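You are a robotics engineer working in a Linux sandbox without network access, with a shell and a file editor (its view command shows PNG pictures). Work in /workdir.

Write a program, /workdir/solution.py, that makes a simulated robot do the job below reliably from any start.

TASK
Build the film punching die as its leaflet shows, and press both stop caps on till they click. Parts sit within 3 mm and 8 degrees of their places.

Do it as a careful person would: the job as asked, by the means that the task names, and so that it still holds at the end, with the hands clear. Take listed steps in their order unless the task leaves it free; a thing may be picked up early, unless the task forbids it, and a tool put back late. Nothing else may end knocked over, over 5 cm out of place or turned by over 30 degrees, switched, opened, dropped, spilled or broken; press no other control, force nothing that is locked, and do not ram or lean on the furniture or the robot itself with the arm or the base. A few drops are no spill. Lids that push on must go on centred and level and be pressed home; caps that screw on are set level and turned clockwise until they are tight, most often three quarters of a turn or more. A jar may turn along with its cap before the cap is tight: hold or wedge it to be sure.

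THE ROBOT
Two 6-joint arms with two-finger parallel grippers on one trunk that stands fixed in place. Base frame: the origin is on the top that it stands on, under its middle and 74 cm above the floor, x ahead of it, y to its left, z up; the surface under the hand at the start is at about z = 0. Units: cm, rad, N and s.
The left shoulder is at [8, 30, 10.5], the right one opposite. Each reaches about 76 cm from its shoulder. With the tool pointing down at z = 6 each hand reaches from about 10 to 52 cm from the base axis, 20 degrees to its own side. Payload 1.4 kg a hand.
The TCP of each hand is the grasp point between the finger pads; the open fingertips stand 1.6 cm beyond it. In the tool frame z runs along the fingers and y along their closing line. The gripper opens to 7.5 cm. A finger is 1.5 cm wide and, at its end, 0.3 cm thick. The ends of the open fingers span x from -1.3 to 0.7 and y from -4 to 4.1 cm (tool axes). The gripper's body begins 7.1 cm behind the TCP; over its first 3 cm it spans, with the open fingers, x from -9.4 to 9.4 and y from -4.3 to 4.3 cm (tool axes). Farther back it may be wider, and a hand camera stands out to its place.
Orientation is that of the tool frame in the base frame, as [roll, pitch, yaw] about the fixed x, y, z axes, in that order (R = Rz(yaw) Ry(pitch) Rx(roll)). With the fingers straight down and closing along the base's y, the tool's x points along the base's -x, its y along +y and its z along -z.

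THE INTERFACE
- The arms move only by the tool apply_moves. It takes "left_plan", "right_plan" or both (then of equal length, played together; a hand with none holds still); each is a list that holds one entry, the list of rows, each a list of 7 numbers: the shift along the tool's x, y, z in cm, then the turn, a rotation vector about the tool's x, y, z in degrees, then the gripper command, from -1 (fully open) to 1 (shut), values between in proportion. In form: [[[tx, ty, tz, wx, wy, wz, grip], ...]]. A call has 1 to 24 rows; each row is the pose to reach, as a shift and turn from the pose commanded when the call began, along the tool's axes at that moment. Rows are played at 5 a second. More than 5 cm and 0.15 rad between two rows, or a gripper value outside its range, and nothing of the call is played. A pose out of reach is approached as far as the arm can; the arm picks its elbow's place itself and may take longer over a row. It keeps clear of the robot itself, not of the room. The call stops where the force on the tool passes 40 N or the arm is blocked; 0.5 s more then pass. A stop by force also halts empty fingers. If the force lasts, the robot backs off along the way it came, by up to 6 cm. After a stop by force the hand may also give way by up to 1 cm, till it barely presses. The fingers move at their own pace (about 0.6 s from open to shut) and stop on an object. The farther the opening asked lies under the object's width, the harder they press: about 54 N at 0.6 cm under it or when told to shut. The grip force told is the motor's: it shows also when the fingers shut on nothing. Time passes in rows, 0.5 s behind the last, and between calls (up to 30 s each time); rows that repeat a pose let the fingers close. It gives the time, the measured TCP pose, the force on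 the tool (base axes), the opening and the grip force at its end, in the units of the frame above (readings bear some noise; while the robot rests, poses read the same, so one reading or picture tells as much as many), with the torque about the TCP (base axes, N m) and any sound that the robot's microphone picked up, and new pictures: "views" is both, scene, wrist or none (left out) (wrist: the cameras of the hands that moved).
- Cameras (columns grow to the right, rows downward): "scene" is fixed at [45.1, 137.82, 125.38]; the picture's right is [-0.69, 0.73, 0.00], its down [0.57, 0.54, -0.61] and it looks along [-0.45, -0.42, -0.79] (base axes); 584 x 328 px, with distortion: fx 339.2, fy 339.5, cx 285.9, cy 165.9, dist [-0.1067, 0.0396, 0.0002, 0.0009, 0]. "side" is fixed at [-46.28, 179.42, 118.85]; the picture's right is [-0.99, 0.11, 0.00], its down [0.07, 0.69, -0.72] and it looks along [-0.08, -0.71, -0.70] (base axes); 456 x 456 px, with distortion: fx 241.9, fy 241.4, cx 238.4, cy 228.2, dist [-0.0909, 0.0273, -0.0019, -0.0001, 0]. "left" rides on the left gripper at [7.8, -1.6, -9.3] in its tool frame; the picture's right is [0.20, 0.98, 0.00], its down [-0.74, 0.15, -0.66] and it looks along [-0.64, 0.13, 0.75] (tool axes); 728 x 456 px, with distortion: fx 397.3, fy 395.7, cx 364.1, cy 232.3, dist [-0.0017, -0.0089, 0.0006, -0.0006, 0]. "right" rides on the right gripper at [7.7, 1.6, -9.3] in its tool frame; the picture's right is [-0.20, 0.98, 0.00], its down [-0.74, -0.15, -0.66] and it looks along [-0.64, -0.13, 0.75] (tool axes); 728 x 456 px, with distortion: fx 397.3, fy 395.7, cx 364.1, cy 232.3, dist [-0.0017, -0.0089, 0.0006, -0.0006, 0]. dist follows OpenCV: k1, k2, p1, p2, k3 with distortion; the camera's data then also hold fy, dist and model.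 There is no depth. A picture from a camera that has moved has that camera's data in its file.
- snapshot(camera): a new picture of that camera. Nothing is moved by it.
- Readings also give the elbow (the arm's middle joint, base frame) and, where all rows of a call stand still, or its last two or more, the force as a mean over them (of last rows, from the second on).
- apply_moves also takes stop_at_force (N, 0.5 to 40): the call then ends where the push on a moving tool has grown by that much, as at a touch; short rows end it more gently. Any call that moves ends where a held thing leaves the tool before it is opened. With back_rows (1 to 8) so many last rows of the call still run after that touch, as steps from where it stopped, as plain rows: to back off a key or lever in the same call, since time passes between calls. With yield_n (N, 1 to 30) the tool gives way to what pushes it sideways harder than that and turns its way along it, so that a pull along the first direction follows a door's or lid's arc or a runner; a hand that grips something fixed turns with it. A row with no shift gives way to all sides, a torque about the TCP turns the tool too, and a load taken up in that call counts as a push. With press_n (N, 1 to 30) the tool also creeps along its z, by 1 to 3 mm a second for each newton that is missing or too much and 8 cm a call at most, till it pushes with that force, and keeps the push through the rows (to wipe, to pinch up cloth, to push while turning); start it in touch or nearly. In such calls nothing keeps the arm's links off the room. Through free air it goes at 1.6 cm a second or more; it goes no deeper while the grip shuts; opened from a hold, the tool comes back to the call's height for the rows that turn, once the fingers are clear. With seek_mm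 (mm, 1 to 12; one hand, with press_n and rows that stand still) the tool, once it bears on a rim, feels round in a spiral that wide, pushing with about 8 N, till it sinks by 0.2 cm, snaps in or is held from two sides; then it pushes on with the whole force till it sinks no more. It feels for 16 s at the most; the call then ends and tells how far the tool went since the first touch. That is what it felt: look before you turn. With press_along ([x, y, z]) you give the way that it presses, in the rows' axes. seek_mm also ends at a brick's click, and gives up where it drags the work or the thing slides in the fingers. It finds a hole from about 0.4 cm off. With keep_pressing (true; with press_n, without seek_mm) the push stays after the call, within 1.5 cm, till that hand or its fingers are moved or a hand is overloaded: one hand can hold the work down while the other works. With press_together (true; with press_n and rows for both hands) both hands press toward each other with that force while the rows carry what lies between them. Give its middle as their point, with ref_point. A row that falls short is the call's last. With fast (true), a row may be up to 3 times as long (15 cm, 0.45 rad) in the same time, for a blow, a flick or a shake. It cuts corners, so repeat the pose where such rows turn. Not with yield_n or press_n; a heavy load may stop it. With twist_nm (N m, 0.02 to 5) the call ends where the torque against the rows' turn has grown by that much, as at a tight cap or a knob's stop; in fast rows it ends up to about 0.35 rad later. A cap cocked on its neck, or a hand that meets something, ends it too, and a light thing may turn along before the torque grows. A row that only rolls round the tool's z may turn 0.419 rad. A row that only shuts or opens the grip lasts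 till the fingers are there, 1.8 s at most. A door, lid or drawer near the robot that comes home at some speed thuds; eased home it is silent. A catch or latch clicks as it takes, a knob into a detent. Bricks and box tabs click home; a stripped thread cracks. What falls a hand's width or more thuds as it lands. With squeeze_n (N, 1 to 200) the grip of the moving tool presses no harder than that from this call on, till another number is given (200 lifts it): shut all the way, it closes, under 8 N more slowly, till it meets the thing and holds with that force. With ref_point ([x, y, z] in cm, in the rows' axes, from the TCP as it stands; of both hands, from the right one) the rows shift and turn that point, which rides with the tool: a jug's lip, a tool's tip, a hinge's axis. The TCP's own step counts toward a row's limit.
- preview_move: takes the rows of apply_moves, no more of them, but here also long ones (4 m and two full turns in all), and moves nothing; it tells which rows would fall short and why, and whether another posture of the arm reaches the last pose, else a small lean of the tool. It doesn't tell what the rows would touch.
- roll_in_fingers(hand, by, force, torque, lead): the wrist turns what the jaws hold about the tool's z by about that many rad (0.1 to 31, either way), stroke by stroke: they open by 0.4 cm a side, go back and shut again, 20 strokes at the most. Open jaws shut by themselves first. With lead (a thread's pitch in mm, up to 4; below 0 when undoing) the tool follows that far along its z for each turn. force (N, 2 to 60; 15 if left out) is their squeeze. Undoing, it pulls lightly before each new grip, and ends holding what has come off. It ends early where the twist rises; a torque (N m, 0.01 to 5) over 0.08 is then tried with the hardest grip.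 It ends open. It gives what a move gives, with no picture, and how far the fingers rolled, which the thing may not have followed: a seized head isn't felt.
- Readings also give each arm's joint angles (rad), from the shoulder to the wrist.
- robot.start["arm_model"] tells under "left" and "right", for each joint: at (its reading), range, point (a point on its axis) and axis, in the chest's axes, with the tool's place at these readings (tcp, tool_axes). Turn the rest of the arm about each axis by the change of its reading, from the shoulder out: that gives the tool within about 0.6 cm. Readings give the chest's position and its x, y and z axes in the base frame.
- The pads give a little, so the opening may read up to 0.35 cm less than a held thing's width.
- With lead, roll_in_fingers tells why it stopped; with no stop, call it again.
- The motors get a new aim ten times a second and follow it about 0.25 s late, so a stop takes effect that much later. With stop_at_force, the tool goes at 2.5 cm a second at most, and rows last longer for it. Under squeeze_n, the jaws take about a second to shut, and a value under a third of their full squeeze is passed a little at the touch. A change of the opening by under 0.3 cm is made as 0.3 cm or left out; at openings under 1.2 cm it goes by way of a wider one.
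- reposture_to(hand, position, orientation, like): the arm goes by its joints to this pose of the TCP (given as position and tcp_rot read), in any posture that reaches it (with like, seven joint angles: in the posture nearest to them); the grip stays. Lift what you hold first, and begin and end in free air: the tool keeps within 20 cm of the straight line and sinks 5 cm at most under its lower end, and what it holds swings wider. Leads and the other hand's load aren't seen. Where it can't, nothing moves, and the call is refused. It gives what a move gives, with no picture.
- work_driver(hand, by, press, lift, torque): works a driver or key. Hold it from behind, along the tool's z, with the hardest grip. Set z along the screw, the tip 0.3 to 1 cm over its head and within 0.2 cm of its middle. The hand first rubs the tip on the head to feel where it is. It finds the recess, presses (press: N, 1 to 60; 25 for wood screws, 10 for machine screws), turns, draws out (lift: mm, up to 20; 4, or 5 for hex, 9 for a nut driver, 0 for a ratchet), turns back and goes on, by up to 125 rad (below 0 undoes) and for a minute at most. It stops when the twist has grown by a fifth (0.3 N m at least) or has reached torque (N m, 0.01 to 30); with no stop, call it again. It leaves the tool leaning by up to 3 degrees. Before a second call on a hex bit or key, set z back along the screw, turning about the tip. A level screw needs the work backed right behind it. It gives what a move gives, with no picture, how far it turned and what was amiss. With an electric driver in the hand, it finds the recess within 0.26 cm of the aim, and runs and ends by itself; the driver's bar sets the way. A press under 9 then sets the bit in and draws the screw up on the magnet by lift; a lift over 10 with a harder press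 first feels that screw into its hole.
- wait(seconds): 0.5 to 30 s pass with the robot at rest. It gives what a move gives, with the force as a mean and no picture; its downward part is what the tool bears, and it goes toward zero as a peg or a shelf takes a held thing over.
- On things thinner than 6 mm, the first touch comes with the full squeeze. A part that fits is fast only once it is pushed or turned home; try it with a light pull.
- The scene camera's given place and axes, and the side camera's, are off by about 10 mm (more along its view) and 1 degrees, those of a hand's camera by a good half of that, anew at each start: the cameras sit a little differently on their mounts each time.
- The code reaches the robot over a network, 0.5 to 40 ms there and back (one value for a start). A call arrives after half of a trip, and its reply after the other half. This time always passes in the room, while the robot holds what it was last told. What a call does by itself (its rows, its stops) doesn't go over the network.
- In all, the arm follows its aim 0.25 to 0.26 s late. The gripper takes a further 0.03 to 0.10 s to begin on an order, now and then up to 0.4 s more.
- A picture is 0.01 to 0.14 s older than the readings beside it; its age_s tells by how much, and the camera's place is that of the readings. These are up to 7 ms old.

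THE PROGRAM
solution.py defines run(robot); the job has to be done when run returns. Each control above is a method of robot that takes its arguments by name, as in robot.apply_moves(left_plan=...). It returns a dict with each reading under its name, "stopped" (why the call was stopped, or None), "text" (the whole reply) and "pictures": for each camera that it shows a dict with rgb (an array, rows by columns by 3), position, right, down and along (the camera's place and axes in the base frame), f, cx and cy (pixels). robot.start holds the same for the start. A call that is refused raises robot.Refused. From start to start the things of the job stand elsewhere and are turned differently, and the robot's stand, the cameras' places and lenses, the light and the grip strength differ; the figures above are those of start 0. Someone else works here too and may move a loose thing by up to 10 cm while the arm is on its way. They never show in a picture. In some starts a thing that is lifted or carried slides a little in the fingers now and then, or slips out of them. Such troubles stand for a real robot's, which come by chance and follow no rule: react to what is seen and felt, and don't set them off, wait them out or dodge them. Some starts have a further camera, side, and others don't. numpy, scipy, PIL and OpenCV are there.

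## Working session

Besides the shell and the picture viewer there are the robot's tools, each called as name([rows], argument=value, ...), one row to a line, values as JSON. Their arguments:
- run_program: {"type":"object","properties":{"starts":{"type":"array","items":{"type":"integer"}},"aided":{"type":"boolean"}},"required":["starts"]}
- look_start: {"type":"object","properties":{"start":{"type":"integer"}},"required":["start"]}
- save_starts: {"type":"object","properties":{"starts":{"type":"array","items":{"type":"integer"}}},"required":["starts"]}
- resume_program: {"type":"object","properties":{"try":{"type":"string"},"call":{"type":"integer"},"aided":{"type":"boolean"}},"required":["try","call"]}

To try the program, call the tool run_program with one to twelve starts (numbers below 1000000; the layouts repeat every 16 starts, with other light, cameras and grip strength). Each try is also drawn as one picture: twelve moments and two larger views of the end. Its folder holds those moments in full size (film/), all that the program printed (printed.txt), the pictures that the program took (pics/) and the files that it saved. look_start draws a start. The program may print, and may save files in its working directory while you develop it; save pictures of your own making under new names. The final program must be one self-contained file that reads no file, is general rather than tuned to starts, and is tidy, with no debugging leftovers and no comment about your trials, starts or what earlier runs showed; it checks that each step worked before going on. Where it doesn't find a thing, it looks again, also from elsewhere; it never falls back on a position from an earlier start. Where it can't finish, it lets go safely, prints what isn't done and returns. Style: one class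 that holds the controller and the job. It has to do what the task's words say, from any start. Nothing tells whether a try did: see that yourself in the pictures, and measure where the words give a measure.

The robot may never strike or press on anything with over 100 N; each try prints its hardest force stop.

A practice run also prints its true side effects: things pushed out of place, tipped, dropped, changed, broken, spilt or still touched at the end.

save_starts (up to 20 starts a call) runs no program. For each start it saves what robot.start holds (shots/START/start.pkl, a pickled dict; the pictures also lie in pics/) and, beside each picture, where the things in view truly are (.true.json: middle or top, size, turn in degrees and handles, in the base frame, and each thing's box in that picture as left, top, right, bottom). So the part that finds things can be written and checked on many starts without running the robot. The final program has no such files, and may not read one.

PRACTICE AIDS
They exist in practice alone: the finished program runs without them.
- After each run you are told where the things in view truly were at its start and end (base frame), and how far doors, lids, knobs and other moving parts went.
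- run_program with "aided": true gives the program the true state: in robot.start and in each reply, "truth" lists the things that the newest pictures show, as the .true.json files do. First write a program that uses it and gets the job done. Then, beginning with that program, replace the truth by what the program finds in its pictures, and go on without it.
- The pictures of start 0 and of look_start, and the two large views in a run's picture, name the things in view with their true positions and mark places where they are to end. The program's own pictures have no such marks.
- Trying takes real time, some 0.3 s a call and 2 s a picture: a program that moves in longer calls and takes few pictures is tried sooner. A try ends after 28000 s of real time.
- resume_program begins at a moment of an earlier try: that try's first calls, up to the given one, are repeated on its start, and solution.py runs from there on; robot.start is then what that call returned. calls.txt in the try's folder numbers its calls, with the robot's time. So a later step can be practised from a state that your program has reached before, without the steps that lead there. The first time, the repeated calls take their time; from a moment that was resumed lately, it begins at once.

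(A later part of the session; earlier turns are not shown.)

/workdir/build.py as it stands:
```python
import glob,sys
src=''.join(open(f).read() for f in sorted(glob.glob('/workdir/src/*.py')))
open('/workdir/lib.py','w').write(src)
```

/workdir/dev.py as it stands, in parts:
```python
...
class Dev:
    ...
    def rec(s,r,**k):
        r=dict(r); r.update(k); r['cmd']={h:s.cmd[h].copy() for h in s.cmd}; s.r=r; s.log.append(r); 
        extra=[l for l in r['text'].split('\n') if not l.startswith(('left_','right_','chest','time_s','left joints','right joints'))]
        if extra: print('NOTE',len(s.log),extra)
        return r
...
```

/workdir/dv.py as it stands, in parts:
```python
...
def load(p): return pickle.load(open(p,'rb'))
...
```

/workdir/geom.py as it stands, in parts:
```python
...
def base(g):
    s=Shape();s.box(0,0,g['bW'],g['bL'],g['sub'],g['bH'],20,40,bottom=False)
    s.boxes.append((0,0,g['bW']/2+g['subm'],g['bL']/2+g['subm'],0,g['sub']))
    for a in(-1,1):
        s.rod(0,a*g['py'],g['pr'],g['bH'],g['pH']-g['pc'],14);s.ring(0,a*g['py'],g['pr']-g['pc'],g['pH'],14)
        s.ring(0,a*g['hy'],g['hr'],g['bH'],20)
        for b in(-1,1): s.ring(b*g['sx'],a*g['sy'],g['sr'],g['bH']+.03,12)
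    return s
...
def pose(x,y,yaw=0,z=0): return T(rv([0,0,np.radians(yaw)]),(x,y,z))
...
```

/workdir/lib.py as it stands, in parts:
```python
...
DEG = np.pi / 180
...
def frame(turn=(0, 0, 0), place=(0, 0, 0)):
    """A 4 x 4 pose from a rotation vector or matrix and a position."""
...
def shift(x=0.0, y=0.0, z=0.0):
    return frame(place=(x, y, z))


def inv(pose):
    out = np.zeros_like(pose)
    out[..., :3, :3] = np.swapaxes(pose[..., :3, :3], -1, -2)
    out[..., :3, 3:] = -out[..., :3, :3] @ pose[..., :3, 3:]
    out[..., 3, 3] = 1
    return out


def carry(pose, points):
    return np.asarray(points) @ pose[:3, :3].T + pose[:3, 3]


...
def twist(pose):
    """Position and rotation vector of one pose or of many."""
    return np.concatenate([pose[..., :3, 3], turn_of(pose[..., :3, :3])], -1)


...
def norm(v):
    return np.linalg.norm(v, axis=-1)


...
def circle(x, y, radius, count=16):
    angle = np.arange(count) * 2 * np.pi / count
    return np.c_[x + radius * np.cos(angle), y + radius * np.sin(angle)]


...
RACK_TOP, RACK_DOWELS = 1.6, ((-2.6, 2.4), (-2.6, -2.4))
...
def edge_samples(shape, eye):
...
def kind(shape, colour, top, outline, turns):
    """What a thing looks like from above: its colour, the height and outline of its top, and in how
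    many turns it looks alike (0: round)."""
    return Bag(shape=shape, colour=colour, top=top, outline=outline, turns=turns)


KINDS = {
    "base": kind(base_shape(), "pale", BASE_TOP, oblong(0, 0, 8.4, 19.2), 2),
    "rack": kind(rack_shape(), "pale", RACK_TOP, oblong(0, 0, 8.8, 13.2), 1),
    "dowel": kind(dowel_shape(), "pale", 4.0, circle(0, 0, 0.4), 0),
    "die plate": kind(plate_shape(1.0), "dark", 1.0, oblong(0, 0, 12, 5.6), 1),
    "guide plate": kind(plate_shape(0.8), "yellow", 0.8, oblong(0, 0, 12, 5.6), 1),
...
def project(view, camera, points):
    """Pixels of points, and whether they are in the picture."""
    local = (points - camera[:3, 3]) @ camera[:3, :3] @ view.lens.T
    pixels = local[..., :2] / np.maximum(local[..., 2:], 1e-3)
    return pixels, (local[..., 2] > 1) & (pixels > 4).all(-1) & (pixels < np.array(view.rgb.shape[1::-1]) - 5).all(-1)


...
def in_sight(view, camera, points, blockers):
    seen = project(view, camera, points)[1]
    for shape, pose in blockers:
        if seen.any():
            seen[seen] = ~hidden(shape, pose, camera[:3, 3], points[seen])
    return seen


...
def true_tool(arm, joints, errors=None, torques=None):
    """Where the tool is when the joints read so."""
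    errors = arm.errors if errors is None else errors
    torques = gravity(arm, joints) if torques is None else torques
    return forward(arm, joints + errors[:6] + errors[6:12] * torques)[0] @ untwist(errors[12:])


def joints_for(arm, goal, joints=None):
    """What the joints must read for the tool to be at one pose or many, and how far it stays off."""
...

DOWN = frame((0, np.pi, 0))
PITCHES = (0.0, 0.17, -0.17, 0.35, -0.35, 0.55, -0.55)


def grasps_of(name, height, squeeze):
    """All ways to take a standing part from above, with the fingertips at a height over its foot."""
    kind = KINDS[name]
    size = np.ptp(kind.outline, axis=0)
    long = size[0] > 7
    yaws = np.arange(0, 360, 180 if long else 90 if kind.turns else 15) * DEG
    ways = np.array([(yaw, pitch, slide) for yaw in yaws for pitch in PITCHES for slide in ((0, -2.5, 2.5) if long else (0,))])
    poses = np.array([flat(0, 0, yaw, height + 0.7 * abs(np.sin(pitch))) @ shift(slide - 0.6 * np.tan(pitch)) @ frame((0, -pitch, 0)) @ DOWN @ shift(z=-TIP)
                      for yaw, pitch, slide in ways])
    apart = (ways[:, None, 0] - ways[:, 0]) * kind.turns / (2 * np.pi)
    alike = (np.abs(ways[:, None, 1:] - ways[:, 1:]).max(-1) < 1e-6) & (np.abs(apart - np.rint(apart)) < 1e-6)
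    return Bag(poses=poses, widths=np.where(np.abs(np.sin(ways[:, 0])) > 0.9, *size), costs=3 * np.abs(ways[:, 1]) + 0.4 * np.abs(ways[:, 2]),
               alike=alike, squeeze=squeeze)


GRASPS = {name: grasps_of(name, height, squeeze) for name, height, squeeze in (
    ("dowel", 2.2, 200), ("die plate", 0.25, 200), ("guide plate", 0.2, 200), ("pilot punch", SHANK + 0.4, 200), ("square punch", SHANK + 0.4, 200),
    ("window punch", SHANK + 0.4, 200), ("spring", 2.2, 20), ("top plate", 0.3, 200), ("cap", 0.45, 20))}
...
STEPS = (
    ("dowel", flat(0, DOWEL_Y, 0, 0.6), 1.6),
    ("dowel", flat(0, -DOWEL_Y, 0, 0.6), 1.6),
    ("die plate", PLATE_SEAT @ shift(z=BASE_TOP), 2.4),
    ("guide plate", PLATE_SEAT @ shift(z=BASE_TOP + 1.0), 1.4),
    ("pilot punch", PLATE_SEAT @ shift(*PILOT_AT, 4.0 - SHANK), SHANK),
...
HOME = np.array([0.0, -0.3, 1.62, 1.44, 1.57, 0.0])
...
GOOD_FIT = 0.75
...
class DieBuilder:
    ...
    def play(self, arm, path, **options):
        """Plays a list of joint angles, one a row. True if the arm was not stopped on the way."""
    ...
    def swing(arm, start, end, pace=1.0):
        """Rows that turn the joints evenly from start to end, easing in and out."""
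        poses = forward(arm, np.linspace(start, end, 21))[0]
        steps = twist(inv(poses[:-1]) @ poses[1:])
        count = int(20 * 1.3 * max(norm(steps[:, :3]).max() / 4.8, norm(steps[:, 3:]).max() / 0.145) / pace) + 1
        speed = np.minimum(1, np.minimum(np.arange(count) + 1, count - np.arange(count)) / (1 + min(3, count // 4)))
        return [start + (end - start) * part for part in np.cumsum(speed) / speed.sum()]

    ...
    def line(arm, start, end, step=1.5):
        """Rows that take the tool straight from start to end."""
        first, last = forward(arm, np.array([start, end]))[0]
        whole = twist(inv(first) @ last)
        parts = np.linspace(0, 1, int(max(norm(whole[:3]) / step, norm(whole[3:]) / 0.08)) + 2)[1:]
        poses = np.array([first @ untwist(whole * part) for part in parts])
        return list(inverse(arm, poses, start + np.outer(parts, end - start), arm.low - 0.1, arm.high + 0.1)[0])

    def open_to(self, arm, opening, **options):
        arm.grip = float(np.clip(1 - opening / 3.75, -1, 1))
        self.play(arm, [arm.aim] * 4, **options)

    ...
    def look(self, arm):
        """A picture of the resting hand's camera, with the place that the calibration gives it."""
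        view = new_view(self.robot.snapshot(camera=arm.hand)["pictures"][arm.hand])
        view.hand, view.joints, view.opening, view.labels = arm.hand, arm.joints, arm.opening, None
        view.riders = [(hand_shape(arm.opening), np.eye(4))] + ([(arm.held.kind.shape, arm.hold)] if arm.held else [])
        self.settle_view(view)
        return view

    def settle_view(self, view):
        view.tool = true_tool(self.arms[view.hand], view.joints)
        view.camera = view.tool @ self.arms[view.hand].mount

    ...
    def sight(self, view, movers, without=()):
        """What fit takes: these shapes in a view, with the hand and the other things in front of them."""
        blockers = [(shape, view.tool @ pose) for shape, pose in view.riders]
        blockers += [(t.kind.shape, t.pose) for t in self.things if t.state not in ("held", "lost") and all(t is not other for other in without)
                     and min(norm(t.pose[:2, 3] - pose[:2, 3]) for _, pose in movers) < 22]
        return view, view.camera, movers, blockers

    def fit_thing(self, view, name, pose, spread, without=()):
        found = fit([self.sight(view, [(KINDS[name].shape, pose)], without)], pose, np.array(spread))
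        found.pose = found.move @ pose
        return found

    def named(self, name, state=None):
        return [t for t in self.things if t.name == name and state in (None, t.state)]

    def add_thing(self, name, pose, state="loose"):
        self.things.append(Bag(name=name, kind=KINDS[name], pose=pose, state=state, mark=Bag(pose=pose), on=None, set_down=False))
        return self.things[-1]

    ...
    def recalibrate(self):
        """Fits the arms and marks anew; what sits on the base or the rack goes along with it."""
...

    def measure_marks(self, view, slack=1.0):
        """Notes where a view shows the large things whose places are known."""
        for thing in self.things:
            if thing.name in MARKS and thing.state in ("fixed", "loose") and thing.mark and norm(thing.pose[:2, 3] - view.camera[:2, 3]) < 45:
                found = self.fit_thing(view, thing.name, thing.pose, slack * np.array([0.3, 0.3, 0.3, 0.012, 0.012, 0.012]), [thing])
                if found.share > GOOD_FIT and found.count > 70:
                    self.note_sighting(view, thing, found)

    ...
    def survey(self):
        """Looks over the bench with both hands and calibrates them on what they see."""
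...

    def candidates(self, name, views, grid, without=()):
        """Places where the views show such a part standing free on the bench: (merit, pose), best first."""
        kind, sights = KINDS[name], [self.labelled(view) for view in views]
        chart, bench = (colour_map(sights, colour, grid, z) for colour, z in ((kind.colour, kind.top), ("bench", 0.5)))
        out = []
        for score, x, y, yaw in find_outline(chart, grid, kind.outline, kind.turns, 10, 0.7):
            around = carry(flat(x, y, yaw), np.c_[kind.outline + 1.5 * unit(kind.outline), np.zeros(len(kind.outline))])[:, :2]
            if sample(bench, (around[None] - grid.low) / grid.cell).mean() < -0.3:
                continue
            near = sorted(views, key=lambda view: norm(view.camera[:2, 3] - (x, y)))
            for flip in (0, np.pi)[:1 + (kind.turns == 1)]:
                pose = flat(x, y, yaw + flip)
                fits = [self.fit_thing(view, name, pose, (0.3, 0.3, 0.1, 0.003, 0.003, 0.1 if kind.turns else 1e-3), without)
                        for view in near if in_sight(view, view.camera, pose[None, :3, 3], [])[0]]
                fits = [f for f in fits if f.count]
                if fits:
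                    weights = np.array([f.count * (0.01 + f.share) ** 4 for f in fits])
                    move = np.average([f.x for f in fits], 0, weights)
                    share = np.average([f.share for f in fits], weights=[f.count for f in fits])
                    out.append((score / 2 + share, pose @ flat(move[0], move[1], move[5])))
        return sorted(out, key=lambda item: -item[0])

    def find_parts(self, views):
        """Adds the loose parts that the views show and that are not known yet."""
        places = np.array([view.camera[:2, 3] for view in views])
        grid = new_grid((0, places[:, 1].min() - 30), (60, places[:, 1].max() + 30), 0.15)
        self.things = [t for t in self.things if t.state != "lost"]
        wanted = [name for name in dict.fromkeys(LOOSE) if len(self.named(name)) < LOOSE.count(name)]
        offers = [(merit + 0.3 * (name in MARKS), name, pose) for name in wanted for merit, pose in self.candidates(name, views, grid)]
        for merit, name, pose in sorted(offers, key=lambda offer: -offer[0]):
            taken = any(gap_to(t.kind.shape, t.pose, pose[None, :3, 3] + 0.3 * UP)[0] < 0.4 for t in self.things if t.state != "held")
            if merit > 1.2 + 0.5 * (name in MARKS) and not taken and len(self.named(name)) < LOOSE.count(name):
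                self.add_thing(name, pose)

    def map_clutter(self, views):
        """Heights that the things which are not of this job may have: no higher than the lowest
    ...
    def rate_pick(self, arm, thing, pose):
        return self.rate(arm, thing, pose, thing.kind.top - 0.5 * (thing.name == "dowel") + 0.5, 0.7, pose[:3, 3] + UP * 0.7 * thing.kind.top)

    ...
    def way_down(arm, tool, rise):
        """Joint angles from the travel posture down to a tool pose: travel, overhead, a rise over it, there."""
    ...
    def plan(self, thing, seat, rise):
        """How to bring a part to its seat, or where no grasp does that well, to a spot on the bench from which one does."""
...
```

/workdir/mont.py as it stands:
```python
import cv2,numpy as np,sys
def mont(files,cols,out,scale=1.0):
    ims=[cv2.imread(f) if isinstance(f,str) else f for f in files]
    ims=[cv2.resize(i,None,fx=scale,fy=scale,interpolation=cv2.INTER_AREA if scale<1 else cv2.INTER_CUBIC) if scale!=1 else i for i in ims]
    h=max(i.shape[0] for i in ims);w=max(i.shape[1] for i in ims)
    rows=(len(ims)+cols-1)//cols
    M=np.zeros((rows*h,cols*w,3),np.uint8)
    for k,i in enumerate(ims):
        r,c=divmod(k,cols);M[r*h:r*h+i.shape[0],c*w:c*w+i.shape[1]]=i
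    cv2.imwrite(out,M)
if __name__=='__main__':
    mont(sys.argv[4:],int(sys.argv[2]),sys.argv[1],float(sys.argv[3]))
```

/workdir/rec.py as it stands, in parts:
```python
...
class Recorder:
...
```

View /workdir/v/a.png

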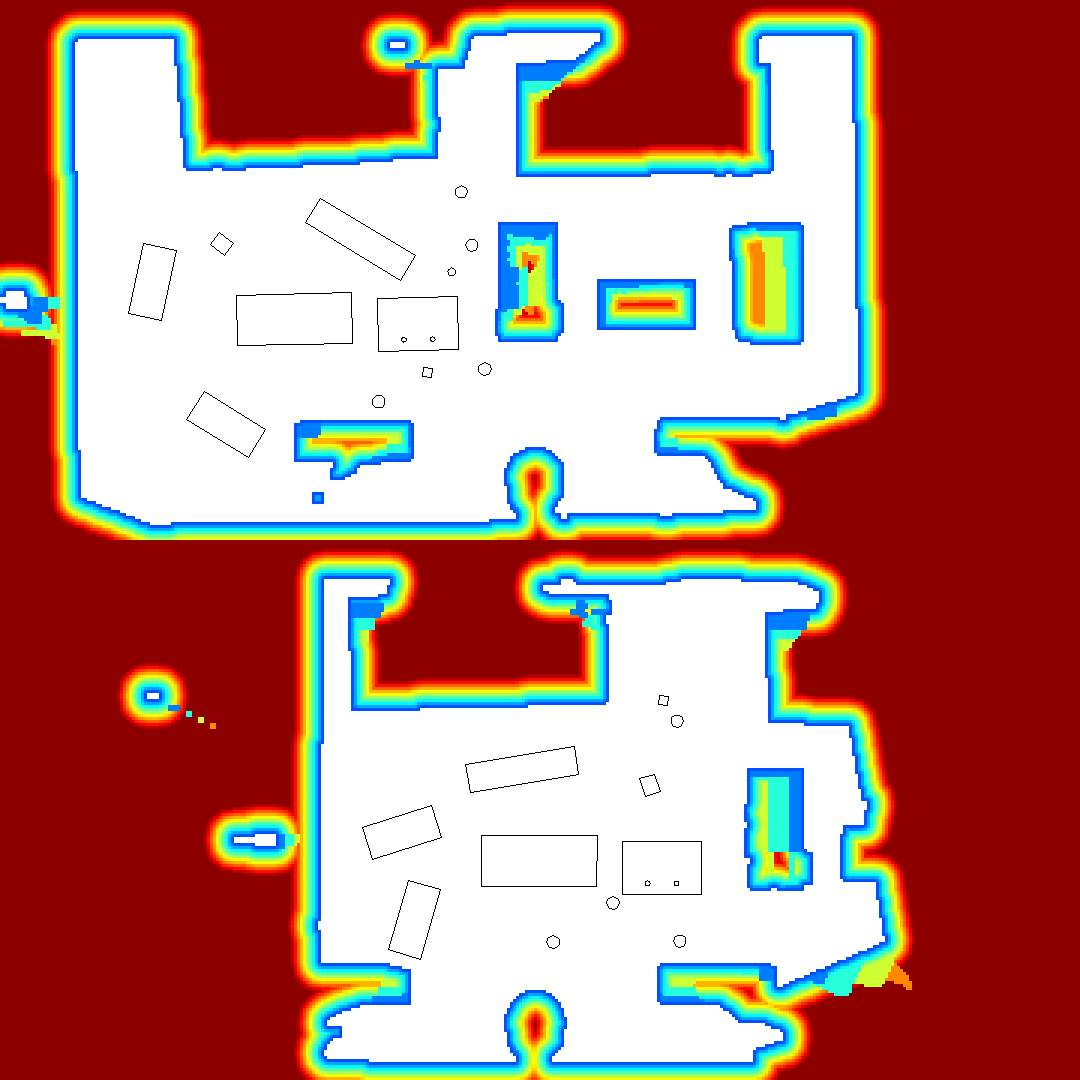

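```bash
cd /workdir && python3 - <<'E'
p='src/f_plan.py';s=open(p).read()
s=s.replace("thing.kind.top - 0.5 * (thing.name == \"dowel\") + 0.5, 0.7,","OVER_PARTS - GRASPS[thing.name].height, 0.7,")
open(p,'w').write(s)
p='src/d_grasps.py';s=open(p).read()
s=s.replace("alike=alike, squeeze=squeeze)","alike=alike, height=height, squeeze=squeeze)")
s=s.replace("DOWN = frame((0, np.pi, 0))\n","DOWN = frame((0, np.pi, 0))\nOVER_PARTS = 5.0\n")
open(p,'w').write(s)
E
cat > src/g_job.py <<'E'

    # ------------------------------------------------------------ picking

    def tool(self, arm):
        return true_tool(arm, arm.joints)

    def move(self, arm, tool, step=1.0, **options):
        """Moves straight to a tool pose, allowing for how far the arm now rests from its aim."""
        aim = np.clip(arm.aim + joints_for(arm, tool, arm.joints)[0] - arm.joints, arm.low + 0.005, arm.high - 0.005)
        return self.play(arm, self.line(arm, arm.aim, aim, step) + [aim], **options)

    def settle(self, arm, tool, within=0.08, tries=3, **options):
        """Moves to a tool pose and corrects till the readings agree with it."""
        for _ in range(tries):
            if not self.move(arm, tool, **options):
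                return False
            off = twist(inv(self.tool(arm)) @ tool)
            if norm(off[:3]) < within and norm(off[3:]) < within / 8:
                break
        return True

    def come_down(self, arm, tool, rise):
        """From the travel posture to a rise over a tool pose."""
        for other in self.arms.values():
            if other is not arm and abs(other.aim[0]) > 0.05:
                self.play(other, self.swing(other, other.aim, HOME))
        travel, overhead, _, _ = self.way_down(arm, tool, rise)
        return (self.play(arm, self.swing(arm, arm.aim, travel) + self.swing(arm, travel, overhead, 0.7) + [overhead])
                and self.move(arm, shift(z=rise) @ tool))

    def go_up(self, arm, rise):
        """Straight up by a rise, and on to the travel posture."""
        tool = self.tool(arm)
        travel, overhead, _, _ = self.way_down(arm, tool, rise)
        self.move(arm, shift(z=rise) @ tool, 0.7)
        self.play(arm, self.line(arm, arm.aim, overhead) + self.swing(arm, overhead, travel, 0.7))

    def sharpen(self, arm, thing, spread):
        """Fits a standing thing anew to a fresh picture. False if it is not there."""
        view = self.look(arm)
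        round_ = 1e-3 if thing.kind.turns == 0 else 1
        found = self.fit_thing(view, thing.name, thing.pose, (spread, spread, spread / 3, 0.006, 0.006, round_ * spread / (2 + norm(thing.kind.outline).max())), [thing])
        if found.share > GOOD_FIT - 0.1:
            thing.pose = found.pose
        return found.share > GOOD_FIT - 0.1

    def pick(self, thing, plan):
        arm, grasps = plan.arm, GRASPS[thing.name]
        grasp, width = grasps.poses[plan.grasp], grasps.widths[plan.grasp]
        arm.grip = float(np.clip(1 - (width + 1.6) / 3.75, -1, 1))
        if not self.come_down(arm, thing.pose @ grasp, plan.pick.rise) or not self.sharpen(arm, thing, 0.6):
            return False
        self.move(arm, shift(z=thing.kind.top - grasps.height + 0.4) @ thing.pose @ grasp)
        if not self.sharpen(arm, thing, 0.2) or not self.settle(arm, thing.pose @ grasp, 0.1, stop_at_force=20):
            return False
        self.sharpen(arm, thing, 0.1)
        arm.hold = inv(self.tool(arm)) @ thing.pose
        self.open_to(arm, 0, squeeze_n=grasps.squeeze)
        arm.held, thing.state, thing.on = thing, "held", None
        arm.width = arm.opening
        self.move(arm, shift(z=plan.pick.rise) @ self.tool(arm), 0.5)
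        self.centre_hold(arm, grasp)
        return True

    def centre_hold(self, arm, grasp):
        """The pads square a part up and centre it; only its place and pitch between them stay as they were."""
        off = twist(arm.hold @ grasp)
        arm.hold = frame((0, off[4], 0), (off[0], 0, off[2])) @ inv(grasp)

    def see_hold(self, view, spread=0.12):
        """Fits the held part to a picture."""
        arm = self.arms[view.hand]
        shape, hand = arm.held.kind.shape, view.riders[0][0]
        found = fit([(view, arm.mount, [(shape, arm.hold)], [(hand, np.eye(4))])], np.eye(4), np.array([spread, 0.03, spread / 2, 0.004, spread / 8, 0.004]))
        if found.share > 0.6:
            arm.hold = found.move @ arm.hold
            view.riders[1] = (shape, arm.hold)
        return found

    # ------------------------------------------------------------ placing

    def see_guide(self, view, guide, pose, spread):
        """Where a picture shows the base or a seated plate, starting from a pose."""
        move = pose @ inv(guide.pose)
        view, camera, movers, blockers = self.sight(view, [(guide.kind.shape, pose)], [guide])
        blockers = blockers[:len(view.riders)] + [(shape, move @ other) for shape, other in blockers[len(view.riders):]]
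        found = fit([(view, camera, movers, blockers)], pose, spread * np.array([1, 1, 1, 0.04, 0.04, 0.04]))
        found.pose = found.move @ pose
        return found

    def take_stock(self):
        views = self.survey()
        for rack in self.named("rack"):
            for x, y in RACK_DOWELS:
                self.add_thing("dowel", rack.pose @ shift(x, y)).on = rack
        self.find_parts(views)
        self.map_clutter(views)
        return views
E
cat > dbg.py <<'E'
"""dev hooks: logging, overlays, checkpoints"""
import sys,os,pickle,time; sys.path.insert(0,'/workdir')
from lib import *
import lib
from rec import *
np.set_printoptions(precision=2,suppress=True,linewidth=200)
LOG=[None];ROB=[None];T0=time.time()
def log(*a):
    if LOG[0] is None: LOG[0]=open('log.txt','w')
    print('[%d]'%ROB[0].n,*a,file=LOG[0],flush=True)
def draw(view,cam,movers,blockers=[],scale=2,gamma=.8,im=None,col=(0,255,0)):
    if im is None:
        im=cv2.resize(np.ascontiguousarray(view.rgb[...,::-1]).clip(0,255).astype('u1'),None,fx=scale,fy=scale,interpolation=cv2.INTER_CUBIC)
        im=(255*(im/255.)**gamma).astype('u1')
    for sh,M in movers:
        P=carry(M,edge_samples(sh,carry(inv(M),cam[:3,3]))[0]);P=P[in_sight(view,cam,P,list(movers)+list(blockers))]
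        for p in project(view,cam,P)[0]: cv2.circle(im,tuple(np.round(((p+.5)*scale-.5)*16).astype(int)),12,col,-1,cv2.LINE_AA,4)
    return im
def tw(x): return '(%.2f %.2f %.2f|%.1f %.1f %.1f)'%(*x[:3],*(x[3:]/DEG))
SHOW=[False];OV={}
_fit=lib.fit
def fit(sights,origin,spread,seed=0):
    f=_fit(sights,origin,spread,seed)
    if SHOW[0] and len(sights)==1:
        v,cam,mv,bl=sights[0];name=[k for k,K in KINDS.items() if K.shape is mv[0][0]]
        log('   fit',*name,tw(f.x),'%.2f/%d'%(f.share,f.count))
        n=ROB[0].n;im=OV.get(n);OV.clear();OV[n]=draw(v,cam,[(s,f.move@M) for s,M in mv],bl,im=im,col=(0,255,0) if im is None else (0,0,255))
        os.makedirs('ov',exist_ok=True);cv2.imwrite('ov/%04d.jpg'%n,OV[n],[1,92])
    return f
lib.fit=fit
def quiet(name):
    g=getattr(DieBuilder,name)
    def w(s,*a,**k):
        o=SHOW[0];SHOW[0]=False
        try: return g(s,*a,**k)
        finally: SHOW[0]=o
    setattr(DieBuilder,name,w)
for n in('survey','find_parts','measure_marks','candidates'): quiet(n)
_read=DieBuilder.read
SKIP=('left_','right_','chest','time_s','left joints','right joints','stops so far')
def read(s,r):
    _read(s,r)
    for l in r.get('text','').split('\n'):
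        if l and not l.startswith(SKIP) and ROB[0] is not None: log('   >>',l)
DieBuilder.read=read
def checkpoint(B,name):
    r=B.robot;B.robot=None;rep=B.reply;B.reply=None;pickle.dump((ROB[0].n,B),open(f'ck_{name}.pkl','wb'));B.robot=r;B.reply=rep;log('CHECKPOINT',name)
def begin(robot,ck=None):
    robot=ROB[0]=Recorder(robot);SHOW[0]=True
    if ck is None: return DieBuilder(robot)
    robot.n,B=pickle.load(open(ck,'rb'));B.robot=robot
    for t in B.things: t.kind=KINDS[t.name]
    return B
E
cat > solution.py <<'E'
import sys; sys.path.insert(0,'/workdir')
from dbg import *
def place(B,th,plan,seat,rise):
    A=plan.arm;G=GRASPS[th.name];base=B.named('base')[0];guide=B.named('guide plate')[0] if 'punch' in th.name else base
    rel=inv(guide.pose)@base.pose@seat@G.poses[plan.regrasp]@inv(G.poses[plan.grasp])
    B.see_hold(B.look(A));B.go_up(A,.1)
    B.come_down(A,guide.pose@rel@inv(A.hold),rise+1.2)
    P=guide.pose
    def see(spread):
        nonlocal P
        v=B.look(A);B.see_hold(v,.05);f=B.see_guide(v,guide,P,spread);P=f.pose
        e=twist(inv(P@rel)@v.tool@A.hold);log(' part off',tw(e),'F',A.force,'hold',tw(twist(A.hold@G.poses[plan.grasp])));return e
    see(.3)
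    for h in(.6,.3,.3):
        B.move(A,shift(z=rise+h)@P@rel@inv(A.hold));e=see(.08)
    B.move(A,shift(z=rise-.5)@P@rel@inv(A.hold),.2,stop_at_force=10);e=see(.08)
    if e[2]>rise-.2:
        B.play(A,[A.aim]*3,press_n=8,seek_mm=4);A.aim=A.joints;e=see(.08)
    for k in range(2):
        B.move(A,shift(z=-.1)@P@rel@inv(A.hold),.3,stop_at_force=15);e=see(.08)
    B.open_to(A,A.width+1.0);th.pose=base.pose@seat;th.state='seated';th.on=base;A.held=None
    B.move(A,shift(z=2)@B.tool(A));B.look(A);B.go_up(A,max(rise-1,1))
def run(robot):
    B=begin(robot);B.take_stock();checkpoint(B,'stock')
    for k,(name,seat,rise) in enumerate(STEPS[:4]):
        th=B.named(name,'loose')[0];p=B.plan(th,B.named('base')[0].pose@seat,rise);log('STEP',name,p.arm.hand,p.cost,p.spot)
        if not B.pick(th,p): log('pick failed');return
        log('width',p.arm.opening)
        place(B,th,p,seat,rise);checkpoint(B,k)
E
python3 build.py; python3 -c "import dbg"
```

```text
(no output)
```

run_program(starts=[2])

```text
start 2: the program ran to its end; ended at 90 s after 47 calls; force stops 0; side effects: none; picture: runs/015_start2/film.png
truly, at the start (base frame, cm): black die plate middle [36.4, 55.6, 0.5], turned 81.0 degrees; brass guide plate middle [15.8, 46.7, 0.4], turned 17.0 degrees; red top plate middle [38.5, 33.1, 0.6], turned -88.0 degrees; window punch middle [38.3, 19.4, 1.7], turned -102.0 degrees; square punch middle [14.9, 28.3, 1.7], turned -124.0 degrees; yellow die spring middle [43.6, 2.2, 1.9], turned -87.0 degrees; yellow die spring middle [48.3, 23.4, 1.9], turned -82.0 degrees; black stop cap middle [16.6, 10.4, 0.9], turned 55.0 degrees; black stop cap middle [42.9, 20.6, 0.9], turned -64.0 degrees; black front bezel middle [28.0, -29.0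, 3.8], turned -90.0 degrees; silver thumb nut middle [28.0, -23.4, 4.9], turned -90.0 degrees; display leaflet middle [58.9, -29.0, 13.3], turned -90.0 degrees; punching die leaflet middle [62.2, 37.5, 13.3], turned -90.0 degrees; scrap tray middle [31.5, -49.0, 1.1], turned -90.0 degrees; cracked screen middle [25.5, -9.5, 1.6], turned -87.0 degrees
truly, at the end (base frame, cm): black die plate middle [36.4, 55.6, 0.5], turned 81.0 degrees; brass guide plate middle [15.8, 46.7, 0.4], turned 17.0 degrees; red top plate middle [38.5, 33.1, 0.6], turned -88.0 degrees; window punch middle [38.3, 19.4, 1.7], turned -102.0 degrees; square punch middle [14.9, 28.3, 1.7], turned -124.0 degrees; steel dowel middle [23.9, 12.4, 2.0], turned -90.0 degrees; yellow die spring middle [43.6, 2.2, 1.9], turned -87.0 degrees; steel dowel middle [23.9, 7.6, 2.0], turned -90.0 degrees; yellow die spring middle [48.3, 23.4, 1.9], turned -82.0 degrees; black stop cap middle [16.6, 10.4, 0.9], turned 55.0 degrees; black stop cap middle [42.9, 20.6, 0.9], turned -64.0 degrees; silver thumb nut middle [28.0, -34.6, 4.9], turned -90.0 degrees; silver thumb nut middle [28.0, -23.4, 4.9], turned -90.0 degrees; black front bezel middle [28.0, -29.0, 3.8], turned -90.0 degrees; cracked screen middle [25.5, -9.5, 1.6], turned -87.0 degrees; scrap tray middle [31.5, -49.0, 1.1], turned -90.0 degrees
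```

```bash
cd /workdir && cat runs/015_*/log.txt
```

```text
[40] CHECKPOINT stock
[42] STEP dowel left 1.9406852026287378 None
[45]    fit dowel (0.57 -0.45 -0.21|-0.2 0.0 0.0) 0.72/35
[47]    fit dowel (0.10 0.14 -0.03|0.1 0.1 0.0) 0.63/36
[47] pick failed
```

```bash
cd /workdir && python3 mont.py v/a.png 2 0.6 runs/015_start2/ov/*.jpg
```

```text
(no output)
```

View /workdir/v/a.png

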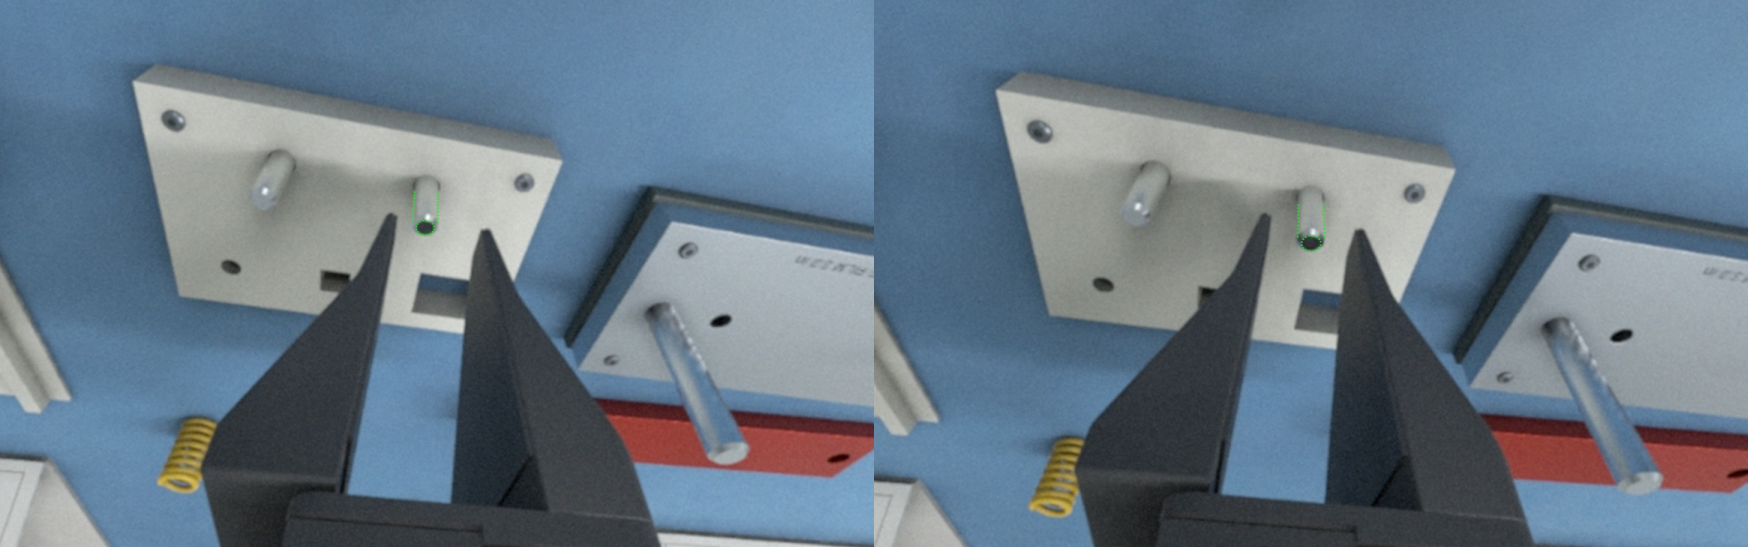

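```bash
cd /workdir && python3 - <<'E'
p='src/g_job.py';s=open(p).read()
a=s.index("    def sharpen(");b=s.index("    def pick(")
s=s[:a]+'''    def learn(self, arm):
        """A picture that also improves the calibration."""
        view = self.look(arm)
        self.measure_marks(view, 1.7)
        self.recalibrate()
        self.settle_view(view)
        return view

    def sharpen(self, view, thing, spread):
        """Fits a standing thing, or what it stands in, anew to a picture. False if it is not there."""
        seen = thing.on or thing
        turn = spread / (2 + norm(seen.kind.outline).max()) if seen.kind.turns else 1e-4
        found = self.fit_thing(view, seen.name, seen.pose, (spread, spread, spread / 3, 0.006, 0.006, turn), [seen])
        if found.share > GOOD_FIT - 0.1:
            for moved in [t for t in self.things if t is seen or t.on is seen]:
                moved.pose = found.move @ moved.pose
        return found.share > GOOD_FIT - 0.1

'''+s[b:]
s=s.replace("self.sharpen(arm, thing, 0.6)","self.sharpen(self.learn(arm), thing, 0.6)").replace("self.sharpen(arm, thing,","self.sharpen(self.look(arm), thing,")
open(p,'w').write(s)
p='solution.py';s=open(p).read()
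s=s.replace("    P=guide.pose\n","    B.learn(A);P=guide.pose\n")
s=s.replace("B=begin(robot);B.take_stock();checkpoint(B,'stock')","B=begin(robot,'/workdir/runs/015_start2/ck_stock.pkl')")
open(p,'w').write(s)
E
python3 build.py; sed -n 38,43p runs/015_start2/calls.txt
```

```text
38 73.5 s apply_moves
39 73.5 s snapshot
40 79.7 s apply_moves
41 83.6 s preview_move
42 83.6 s preview_move
43 85.9 s apply_moves
```

resume_program(try="015_start2", call=40)

```text
start 2: the program ran to its end; ended at 246 s after 148 calls; force stops 0; side effects: none; picture: runs/016_start2/film.png
truly, at the start (base frame, cm): black die plate middle [36.4, 55.6, 0.5], turned 81.0 degrees; brass guide plate middle [15.8, 46.7, 0.4], turned 17.0 degrees; red top plate middle [38.5, 33.1, 0.6], turned -88.0 degrees; window punch middle [38.3, 19.4, 1.7], turned -102.0 degrees; square punch middle [14.9, 28.3, 1.7], turned -124.0 degrees; yellow die spring middle [43.6, 2.2, 1.9], turned -87.0 degrees; yellow die spring middle [48.3, 23.4, 1.9], turned -82.0 degrees; black stop cap middle [16.6, 10.4, 0.9], turned 55.0 degrees; black stop cap middle [42.9, 20.6, 0.9], turned -64.0 degrees; black front bezel middle [28.0, -29.0, 3.8], turned -90.0 degrees; silver thumb nut middle [28.0, -23.4, 4.9], turned -90.0 degrees; display leaflet middle [58.9, -29.0, 13.3], turned -90.0 degrees; punching die leaflet middle [62.2, 37.5, 13.3], turned -90.0 degrees; scrap tray middle [31.5, -49.0, 1.1], turned -90.0 degrees; cracked screen middle [25.5, -9.5, 1.6], turned -87.0 degrees
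truly, at the end (base frame, cm): black die plate middle [27.6, 30.5, 2.7], turned -90.0 degrees; brass guide plate middle [27.5, 30.5, 3.6], turned -90.0 degrees; red top plate middle [38.5, 33.1, 0.6], turned -88.0 degrees; window punch middle [38.3, 19.4, 1.7], turned -102.0 degrees; square punch middle [14.9, 28.3, 1.7], turned -124.0 degrees; pilot punch middle [9.4, 1.3, 1.7], turned -96.0 degrees; steel dowel middle [27.5, 35.5, 2.8], turned -165.0 degrees; yellow die spring middle [43.6, 2.2, 1.9], turned -87.0 degrees; steel dowel middle [27.5, 25.5, 3.0], turned -60.0 degrees; yellow die spring middle [48.3, 23.4, 1.9], turned -82.0 degrees; black stop cap middle [16.6, 10.4, 0.9], turned 55.0 degrees; black stop cap middle [42.9, 20.6, 0.9], turned -64.0 degrees; silver thumb nut middle [28.0, -34.6, 4.9], turned -90.0 degrees; silver thumb nut middle [28.0, -23.4, 4.9], turned -90.0 degrees; black front bezel middle [28.0, -29.0, 3.8], turned -90.0 degrees; cracked screen middle [25.5, -9.5, 1.6], turned -87.0 degrees
```

```bash
cd /workdir && cat runs/016_*/log.txt
```

```text
[42] STEP dowel left 1.9406852026287378 None
[45]    fit rack (-0.03 -0.21 0.10|-0.4 0.2 -0.1) 0.98/163
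[47]    fit rack (0.03 0.02 -0.02|-0.0 0.1 0.1) 0.98/156
[50]    fit rack (0.02 0.08 0.01|0.1 0.1 0.1) 0.95/141
[52] width 0.65
[53]    fit dowel (-0.04 0.03 -0.01|-0.1 0.5 -0.0) 0.85/20
[59]    fit dowel (-0.00 -0.01 0.00|0.0 0.1 0.0) 0.86/20
[59]    fit base (-0.08 -0.04 -0.04|0.0 0.1 -0.0) 0.89/191
[59]  part off (-0.08 0.27 2.93|0.3 -0.0 0.1) F [ 0.3 -0.6  1.3] hold (-0.05 0.01 -0.07|-0.1 0.5 0.0)
[61]    fit dowel (0.00 -0.00 -0.00|-0.0 0.1 0.0) 0.90/20
[61]    fit base (0.02 -0.04 0.03|-0.0 -0.1 -0.2) 0.90/172
[61]  part off (-0.07 0.03 2.12|0.0 -0.1 0.2) F [-0.3 -0.3  0.7] hold (-0.05 0.01 -0.07|-0.1 0.6 0.0)
[63]    fit dowel (-0.00 0.00 0.00|-0.0 0.0 0.0) 0.86/20
[63]    fit base (-0.02 -0.03 -0.01|-0.0 0.0 -0.0) 0.88/172
[63]  part off (-0.08 0.01 1.89|0.1 0.0 0.2) F [1.3 1.  0.1] hold (-0.05 0.01 -0.07|-0.2 0.6 0.0)
[65]    fit dowel (0.00 -0.01 0.00|-0.0 0.1 0.0) 0.86/20
[65]    fit base (-0.00 0.01 0.02|0.0 -0.0 -0.1) 0.89/172
[65]  part off (0.03 -0.09 1.82|-0.1 0.1 -0.2) F [ 2.  -0.1  0.5] hold (-0.05 0.01 -0.07|-0.2 0.7 0.0)
[67]    fit dowel (-0.02 -0.01 0.00|0.0 -0.4 0.0) 0.85/20
[67]    fit base (-0.00 0.04 -0.03|-0.1 -0.1 0.2) 0.87/171
[67]  part off (0.06 -0.02 1.41|0.2 -0.2 -0.2) F [ 0.1 -1.1  2.4] hold (-0.07 -0.00 -0.07|-0.1 0.3 0.0)
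[68]    >> the left tool went since the first touch: [-0.03, 0.01, -1.0]
[68]    >> stopped in row 3 (left hand): it sank and bears again, or is held from two sides; the commanded pose is now the measured one
[69]    fit dowel (0.01 0.02 0.00|-0.1 0.1 -0.0) 0.31/20
[69]    fit base (-0.02 0.04 0.01|0.2 0.1 -0.0) 0.84/143
[69]  part off (0.03 -0.01 0.20|0.7 -0.4 -0.3) F [-0.4 -0.3  0.7] hold (-0.07 -0.00 -0.07|-0.1 0.3 0.0)
[71]    fit dowel (0.00 -0.01 0.00|0.0 -0.1 0.0) 0.25/20
[71]    fit base (0.01 -0.02 -0.03|-0.0 -0.0 -0.0) 0.86/143
[71]  part off (0.03 -0.01 0.20|0.7 -0.4 -0.0) F [-2.2 -0.5  3. ] hold (-0.07 -0.00 -0.07|-0.1 0.3 0.0)
[73]    fit dowel (0.01 -0.02 0.00|0.1 0.1 0.0) 0.34/20
[73]    fit base (0.01 -0.00 -0.02|0.0 0.0 -0.0) 0.86/146
[73]  part off (0.02 -0.02 0.19|-0.3 -0.1 0.1) F [-2.1 -0.1  4.7] hold (-0.07 -0.00 -0.07|-0.1 0.3 0.0)
[78] CHECKPOINT 0
[80] STEP dowel left 2.192351240437522 None
[83]    fit rack (-0.05 -0.12 0.03|-0.3 0.2 -0.1) 0.99/150
[85]    fit rack (0.02 0.03 0.03|-0.1 0.1 -0.0) 0.98/149
[87]    fit rack (0.02 0.07 -0.02|-0.0 -0.0 0.1) 0.96/140
[89] width 0.68
[90]    fit dowel (-0.10 0.03 -0.01|-0.1 -0.0 -0.0) 0.81/18
[96]    fit dowel (-0.01 -0.07 0.01|0.4 -0.2 0.0) 0.68/20
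[96]    fit base (-0.04 0.06 -0.03|-0.0 0.0 -0.1) 0.91/179
[96]  part off (0.27 -0.29 3.00|-0.3 -0.6 -0.0) F [-0.5 -1.1  1.1] hold (-0.17 -0.03 0.04|0.2 -0.2 0.0)
[98]    fit dowel (0.01 -0.00 -0.00|0.1 -0.0 0.0) 0.71/19
[98]    fit base (-0.04 -0.00 -0.03|-0.1 -0.0 0.0) 0.92/175
[98]  part off (0.01 -0.08 2.22|-0.1 -0.2 -0.0) F [ 3.8 -2.2  1.1] hold (-0.17 -0.04 0.04|0.3 -0.2 0.0)
[100]    fit dowel (-0.01 0.02 0.00|-0.1 -0.2 -0.0) 0.73/19
[100]    fit base (0.01 0.06 0.03|0.1 0.1 0.1) 0.94/173
[100]  part off (-0.05 0.08 1.85|-0.0 -0.2 0.0) F [ 0.2 -0.5  1.3] hold (-0.18 -0.01 0.04|0.3 -0.4 0.0)
[102]    fit dowel (0.00 0.01 0.00|-0.0 -0.1 -0.0) 0.69/19
[102]    fit base (0.00 -0.01 0.02|0.1 0.0 -0.0) 0.93/172
[102]  part off (-0.08 0.11 1.70|0.4 0.3 0.0) F [-1.3 -1.4 -0.8] hold (-0.18 -0.00 0.05|0.2 -0.5 0.0)
[104]    fit dowel (0.01 -0.01 0.00|0.0 0.3 0.0) 0.70/19
[104]    fit base (-0.01 -0.00 -0.01|-0.1 -0.0 0.0) 0.92/170
[104]  part off (0.07 -0.03 1.36|-0.1 0.0 0.0) F [ 0.  -0.8  1.8] hold (-0.17 -0.01 0.05|0.3 -0.3 0.0)
[106]    fit dowel (-0.02 -0.01 0.00|0.1 -0.1 0.0) 0.79/19
[106]    fit base (-0.01 -0.06 -0.07|0.0 -0.0 -0.0) 0.91/167
[106]  part off (0.11 -0.07 0.85|-0.6 -0.4 0.0) F [ 0.3 -0.6 10.5] hold (-0.18 -0.03 0.05|0.4 -0.4 0.0)
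[108]    fit dowel (0.01 0.02 -0.01|-0.0 0.2 -0.0) 0.64/19
[108]    fit base (-0.00 -0.02 0.01|0.0 0.0 -0.1) 0.91/163
[108]  part off (0.08 -0.07 0.31|-0.9 -0.2 -0.0) F [-0.5  0.7 13.4] hold (-0.17 -0.01 0.05|0.4 -0.2 0.0)
[113] CHECKPOINT 1
[115] STEP die plate left 2.925139404503991 None
[118]    fit die plate (-0.01 0.02 -0.17|0.2 0.1 0.0) 0.83/158
[120]    fit die plate (-0.15 -0.13 0.09|-0.0 -0.2 -0.2) 0.82/176
[124]    fit die plate (-0.01 -0.02 -0.06|0.2 -0.1 -0.0) 0.80/185
[126] width 5.59
[127]    fit die plate (-0.01 0.04 0.01|0.0 -0.1 -0.2) 0.86/167
[134]    fit die plate (0.00 -0.00 0.01|0.0 -0.1 -0.0) 0.89/167
[134]    fit base (-0.05 -0.10 -0.01|-0.1 0.4 -0.4) 0.95/30
[134]  part off (0.04 -0.02 3.75|0.7 -0.5 0.3) F [ 0.4  0.5 -3.6] hold (-0.02 0.04 0.18|0.1 0.0 -0.2)
[136]    fit die plate (0.01 0.00 0.01|-0.0 -0.1 0.1) 0.90/167
[136]    fit base (-0.02 0.00 0.01|-0.0 0.1 0.0) 0.95/31
[136]  part off (0.02 -0.02 2.93|0.3 -0.2 0.0) F [-0.5  0.9 -4.4] hold (-0.01 0.04 0.19|0.1 -0.1 -0.2)
[138]    fit die plate (-0.00 -0.00 -0.00|-0.0 0.0 -0.0) 0.85/167
[138]    fit base (0.02 0.01 -0.00|-0.0 0.1 0.1) 0.96/31
[138]  part off (0.01 -0.01 2.69|-0.1 0.0 -0.0) F [ 0.1  1.1 -5. ] hold (-0.01 0.04 0.19|0.0 -0.1 -0.2)
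[140]    fit die plate (-0.00 0.00 0.00|0.0 -0.0 -0.0) 0.86/167
[140]    fit base (-0.00 0.01 -0.01|0.0 0.0 -0.0) 0.96/31
[140]  part off (0.02 -0.01 2.70|-0.1 0.0 0.0) F [-0.8  0.4 -3.5] hold (-0.02 0.04 0.19|0.0 -0.1 -0.2)
[142]    fit die plate (-0.00 -0.00 0.00|0.0 0.1 0.0) 0.87/167
[142]    fit base (0.00 -0.03 0.02|-0.1 -0.2 -0.0) 0.94/54
[142]  part off (-0.01 -0.01 1.96|-0.3 0.4 -0.1) F [ 0.   0.1 -3.3] hold (-0.02 0.04 0.20|0.1 -0.0 -0.1)
[144]    fit die plate (0.00 0.01 -0.00|0.1 -0.1 -0.0) 0.75/167
[144]    fit base (-0.02 0.07 0.03|-0.0 -0.2 0.2) 0.95/74
[144]  part off (0.03 0.04 0.02|-0.3 0.2 -0.2) F [-0.7  0.7 -1.2] hold (-0.01 0.05 0.19|0.2 -0.1 -0.2)
[146]    fit die plate (0.00 -0.00 -0.00|0.0 -0.0 0.0) 0.79/167
[146]    fit base (-0.00 0.00 -0.00|-0.1 -0.1 -0.0) 0.96/73
[146]  part off (0.04 0.05 0.00|-0.1 0.1 -0.2) F [ 1.1 -1.  -0.4] hold (-0.01 0.05 0.19|0.2 -0.2 -0.2)
[151] CHECKPOINT 2
[153] STEP guide plate left 2.008791286999409 None
[156]    fit guide plate (0.01 -0.01 0.04|0.2 0.1 -0.2) 1.00/166
[158]    fit guide plate (-0.00 -0.03 0.04|0.1 0.0 -0.2) 0.95/178
[162]    fit guide plate (-0.00 0.01 -0.04|0.0 0.0 -0.1) 0.95/184
[164] width 5.59
[165]    fit guide plate (0.01 0.04 -0.04|-0.2 0.2 -0.1) 0.95/167
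[171]    fit guide plate (0.12 -0.03 0.04|0.3 -1.1 -0.1) 0.57/162
[171]    fit base (-0.04 -0.10 -0.02|-0.1 0.2 -0.2) 0.94/32
[171]  part off (0.03 0.04 2.75|0.4 -0.3 0.3) F [-0.5  0.1 -3.3] hold (-0.01 0.04 0.19|-0.2 0.1 -0.1)
[173]    fit guide plate (0.10 -0.04 0.05|0.4 -1.1 -0.2) 0.60/162
[173]    fit base (0.00 -0.01 0.01|-0.0 0.0 -0.1) 0.96/32
[173]  part off (-0.03 -0.00 2.02|0.3 0.0 0.2) F [-0.3  0.5 -2.7] hold (-0.01 0.04 0.19|-0.2 0.1 -0.1)
[175]    fit guide plate (0.12 0.02 0.04|-0.1 -1.3 0.3) 0.64/162
[175]    fit base (0.02 0.02 -0.01|-0.1 -0.1 0.1) 0.95/55
[175]  part off (-0.12 0.05 1.56|-0.3 -1.1 -0.5) F [-0.3 -0.3 -1.1] hold (0.10 0.06 0.23|-0.3 -1.2 0.3)
[177]    fit guide plate (0.11 -0.00 -0.02|-0.4 -0.4 0.1) 0.66/162
[177]    fit base (-0.04 -0.07 0.01|-0.1 -0.1 -0.1) 0.96/58
[177]  part off (-0.21 0.02 1.58|0.2 -0.2 -0.2) F [-1.6  2.  -4.5] hold (0.21 0.06 0.21|-0.6 -1.5 0.4)
[179]    fit guide plate (-0.03 -0.03 0.10|0.3 -0.7 0.1) 0.66/160
[179]    fit base (0.03 0.03 -0.02|-0.1 -0.1 -0.1) 0.92/69
[179]  part off (-0.07 -0.01 1.07|-0.4 -0.3 -0.2) F [ 1.   1.8 -2.6] hold (0.18 0.03 0.32|-0.3 -2.2 0.4)
[181]    fit guide plate (-0.14 0.01 0.17|0.1 0.2 -0.3) 0.85/165
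[181]    fit base (0.00 -0.03 0.01|-0.1 -0.0 0.1) 0.94/80
[181]  part off (0.04 -0.00 0.04|0.1 0.4 0.3) F [0.4 0.9 1.5] hold (0.05 0.03 0.49|-0.3 -2.0 0.1)
[183]    fit guide plate (-0.01 0.00 0.03|0.0 -0.1 -0.0) 0.86/165
[183]    fit base (0.00 -0.01 -0.00|-0.0 -0.1 0.0) 0.93/82
[183]  part off (0.04 -0.00 0.01|0.0 0.3 0.3) F [0.7 1.3 2.6] hold (0.04 0.03 0.51|-0.2 -2.1 0.1)
[188] CHECKPOINT 3
```

```bash
cd /workdir && cat > crop.py <<'E'
import sys,cv2,glob
from mont import mont
# crop.py run cols x0 y0 x1 y1 scale n...
d=glob.glob('/workdir/runs/'+sys.argv[1]+'*')[0];cols=int(sys.argv[2]);x0,y0,x1,y1=[2*int(v) for v in sys.argv[3:7]];sc=float(sys.argv[7]);ims=[]
for n in sys.argv[8:]:
    im=cv2.imread(f'{d}/ov/{int(n):04d}.jpg')
    if im is None: im=cv2.resize(cv2.imread(glob.glob(f'{d}/pics/{int(n):03d}_*.png')[0]),None,fx=2,fy=2,interpolation=2)
    im=im[y0:y1,x0:x1].copy();cv2.putText(im,n,(5,35),0,1.1,(0,255,255),2);ims.append(im)
mont(ims,cols,'/workdir/v/a.png',sc)
E
python3 crop.py 016 2 100 20 620 400 0.7 67 134 165 171 179 181
```

```text
(no output)
```

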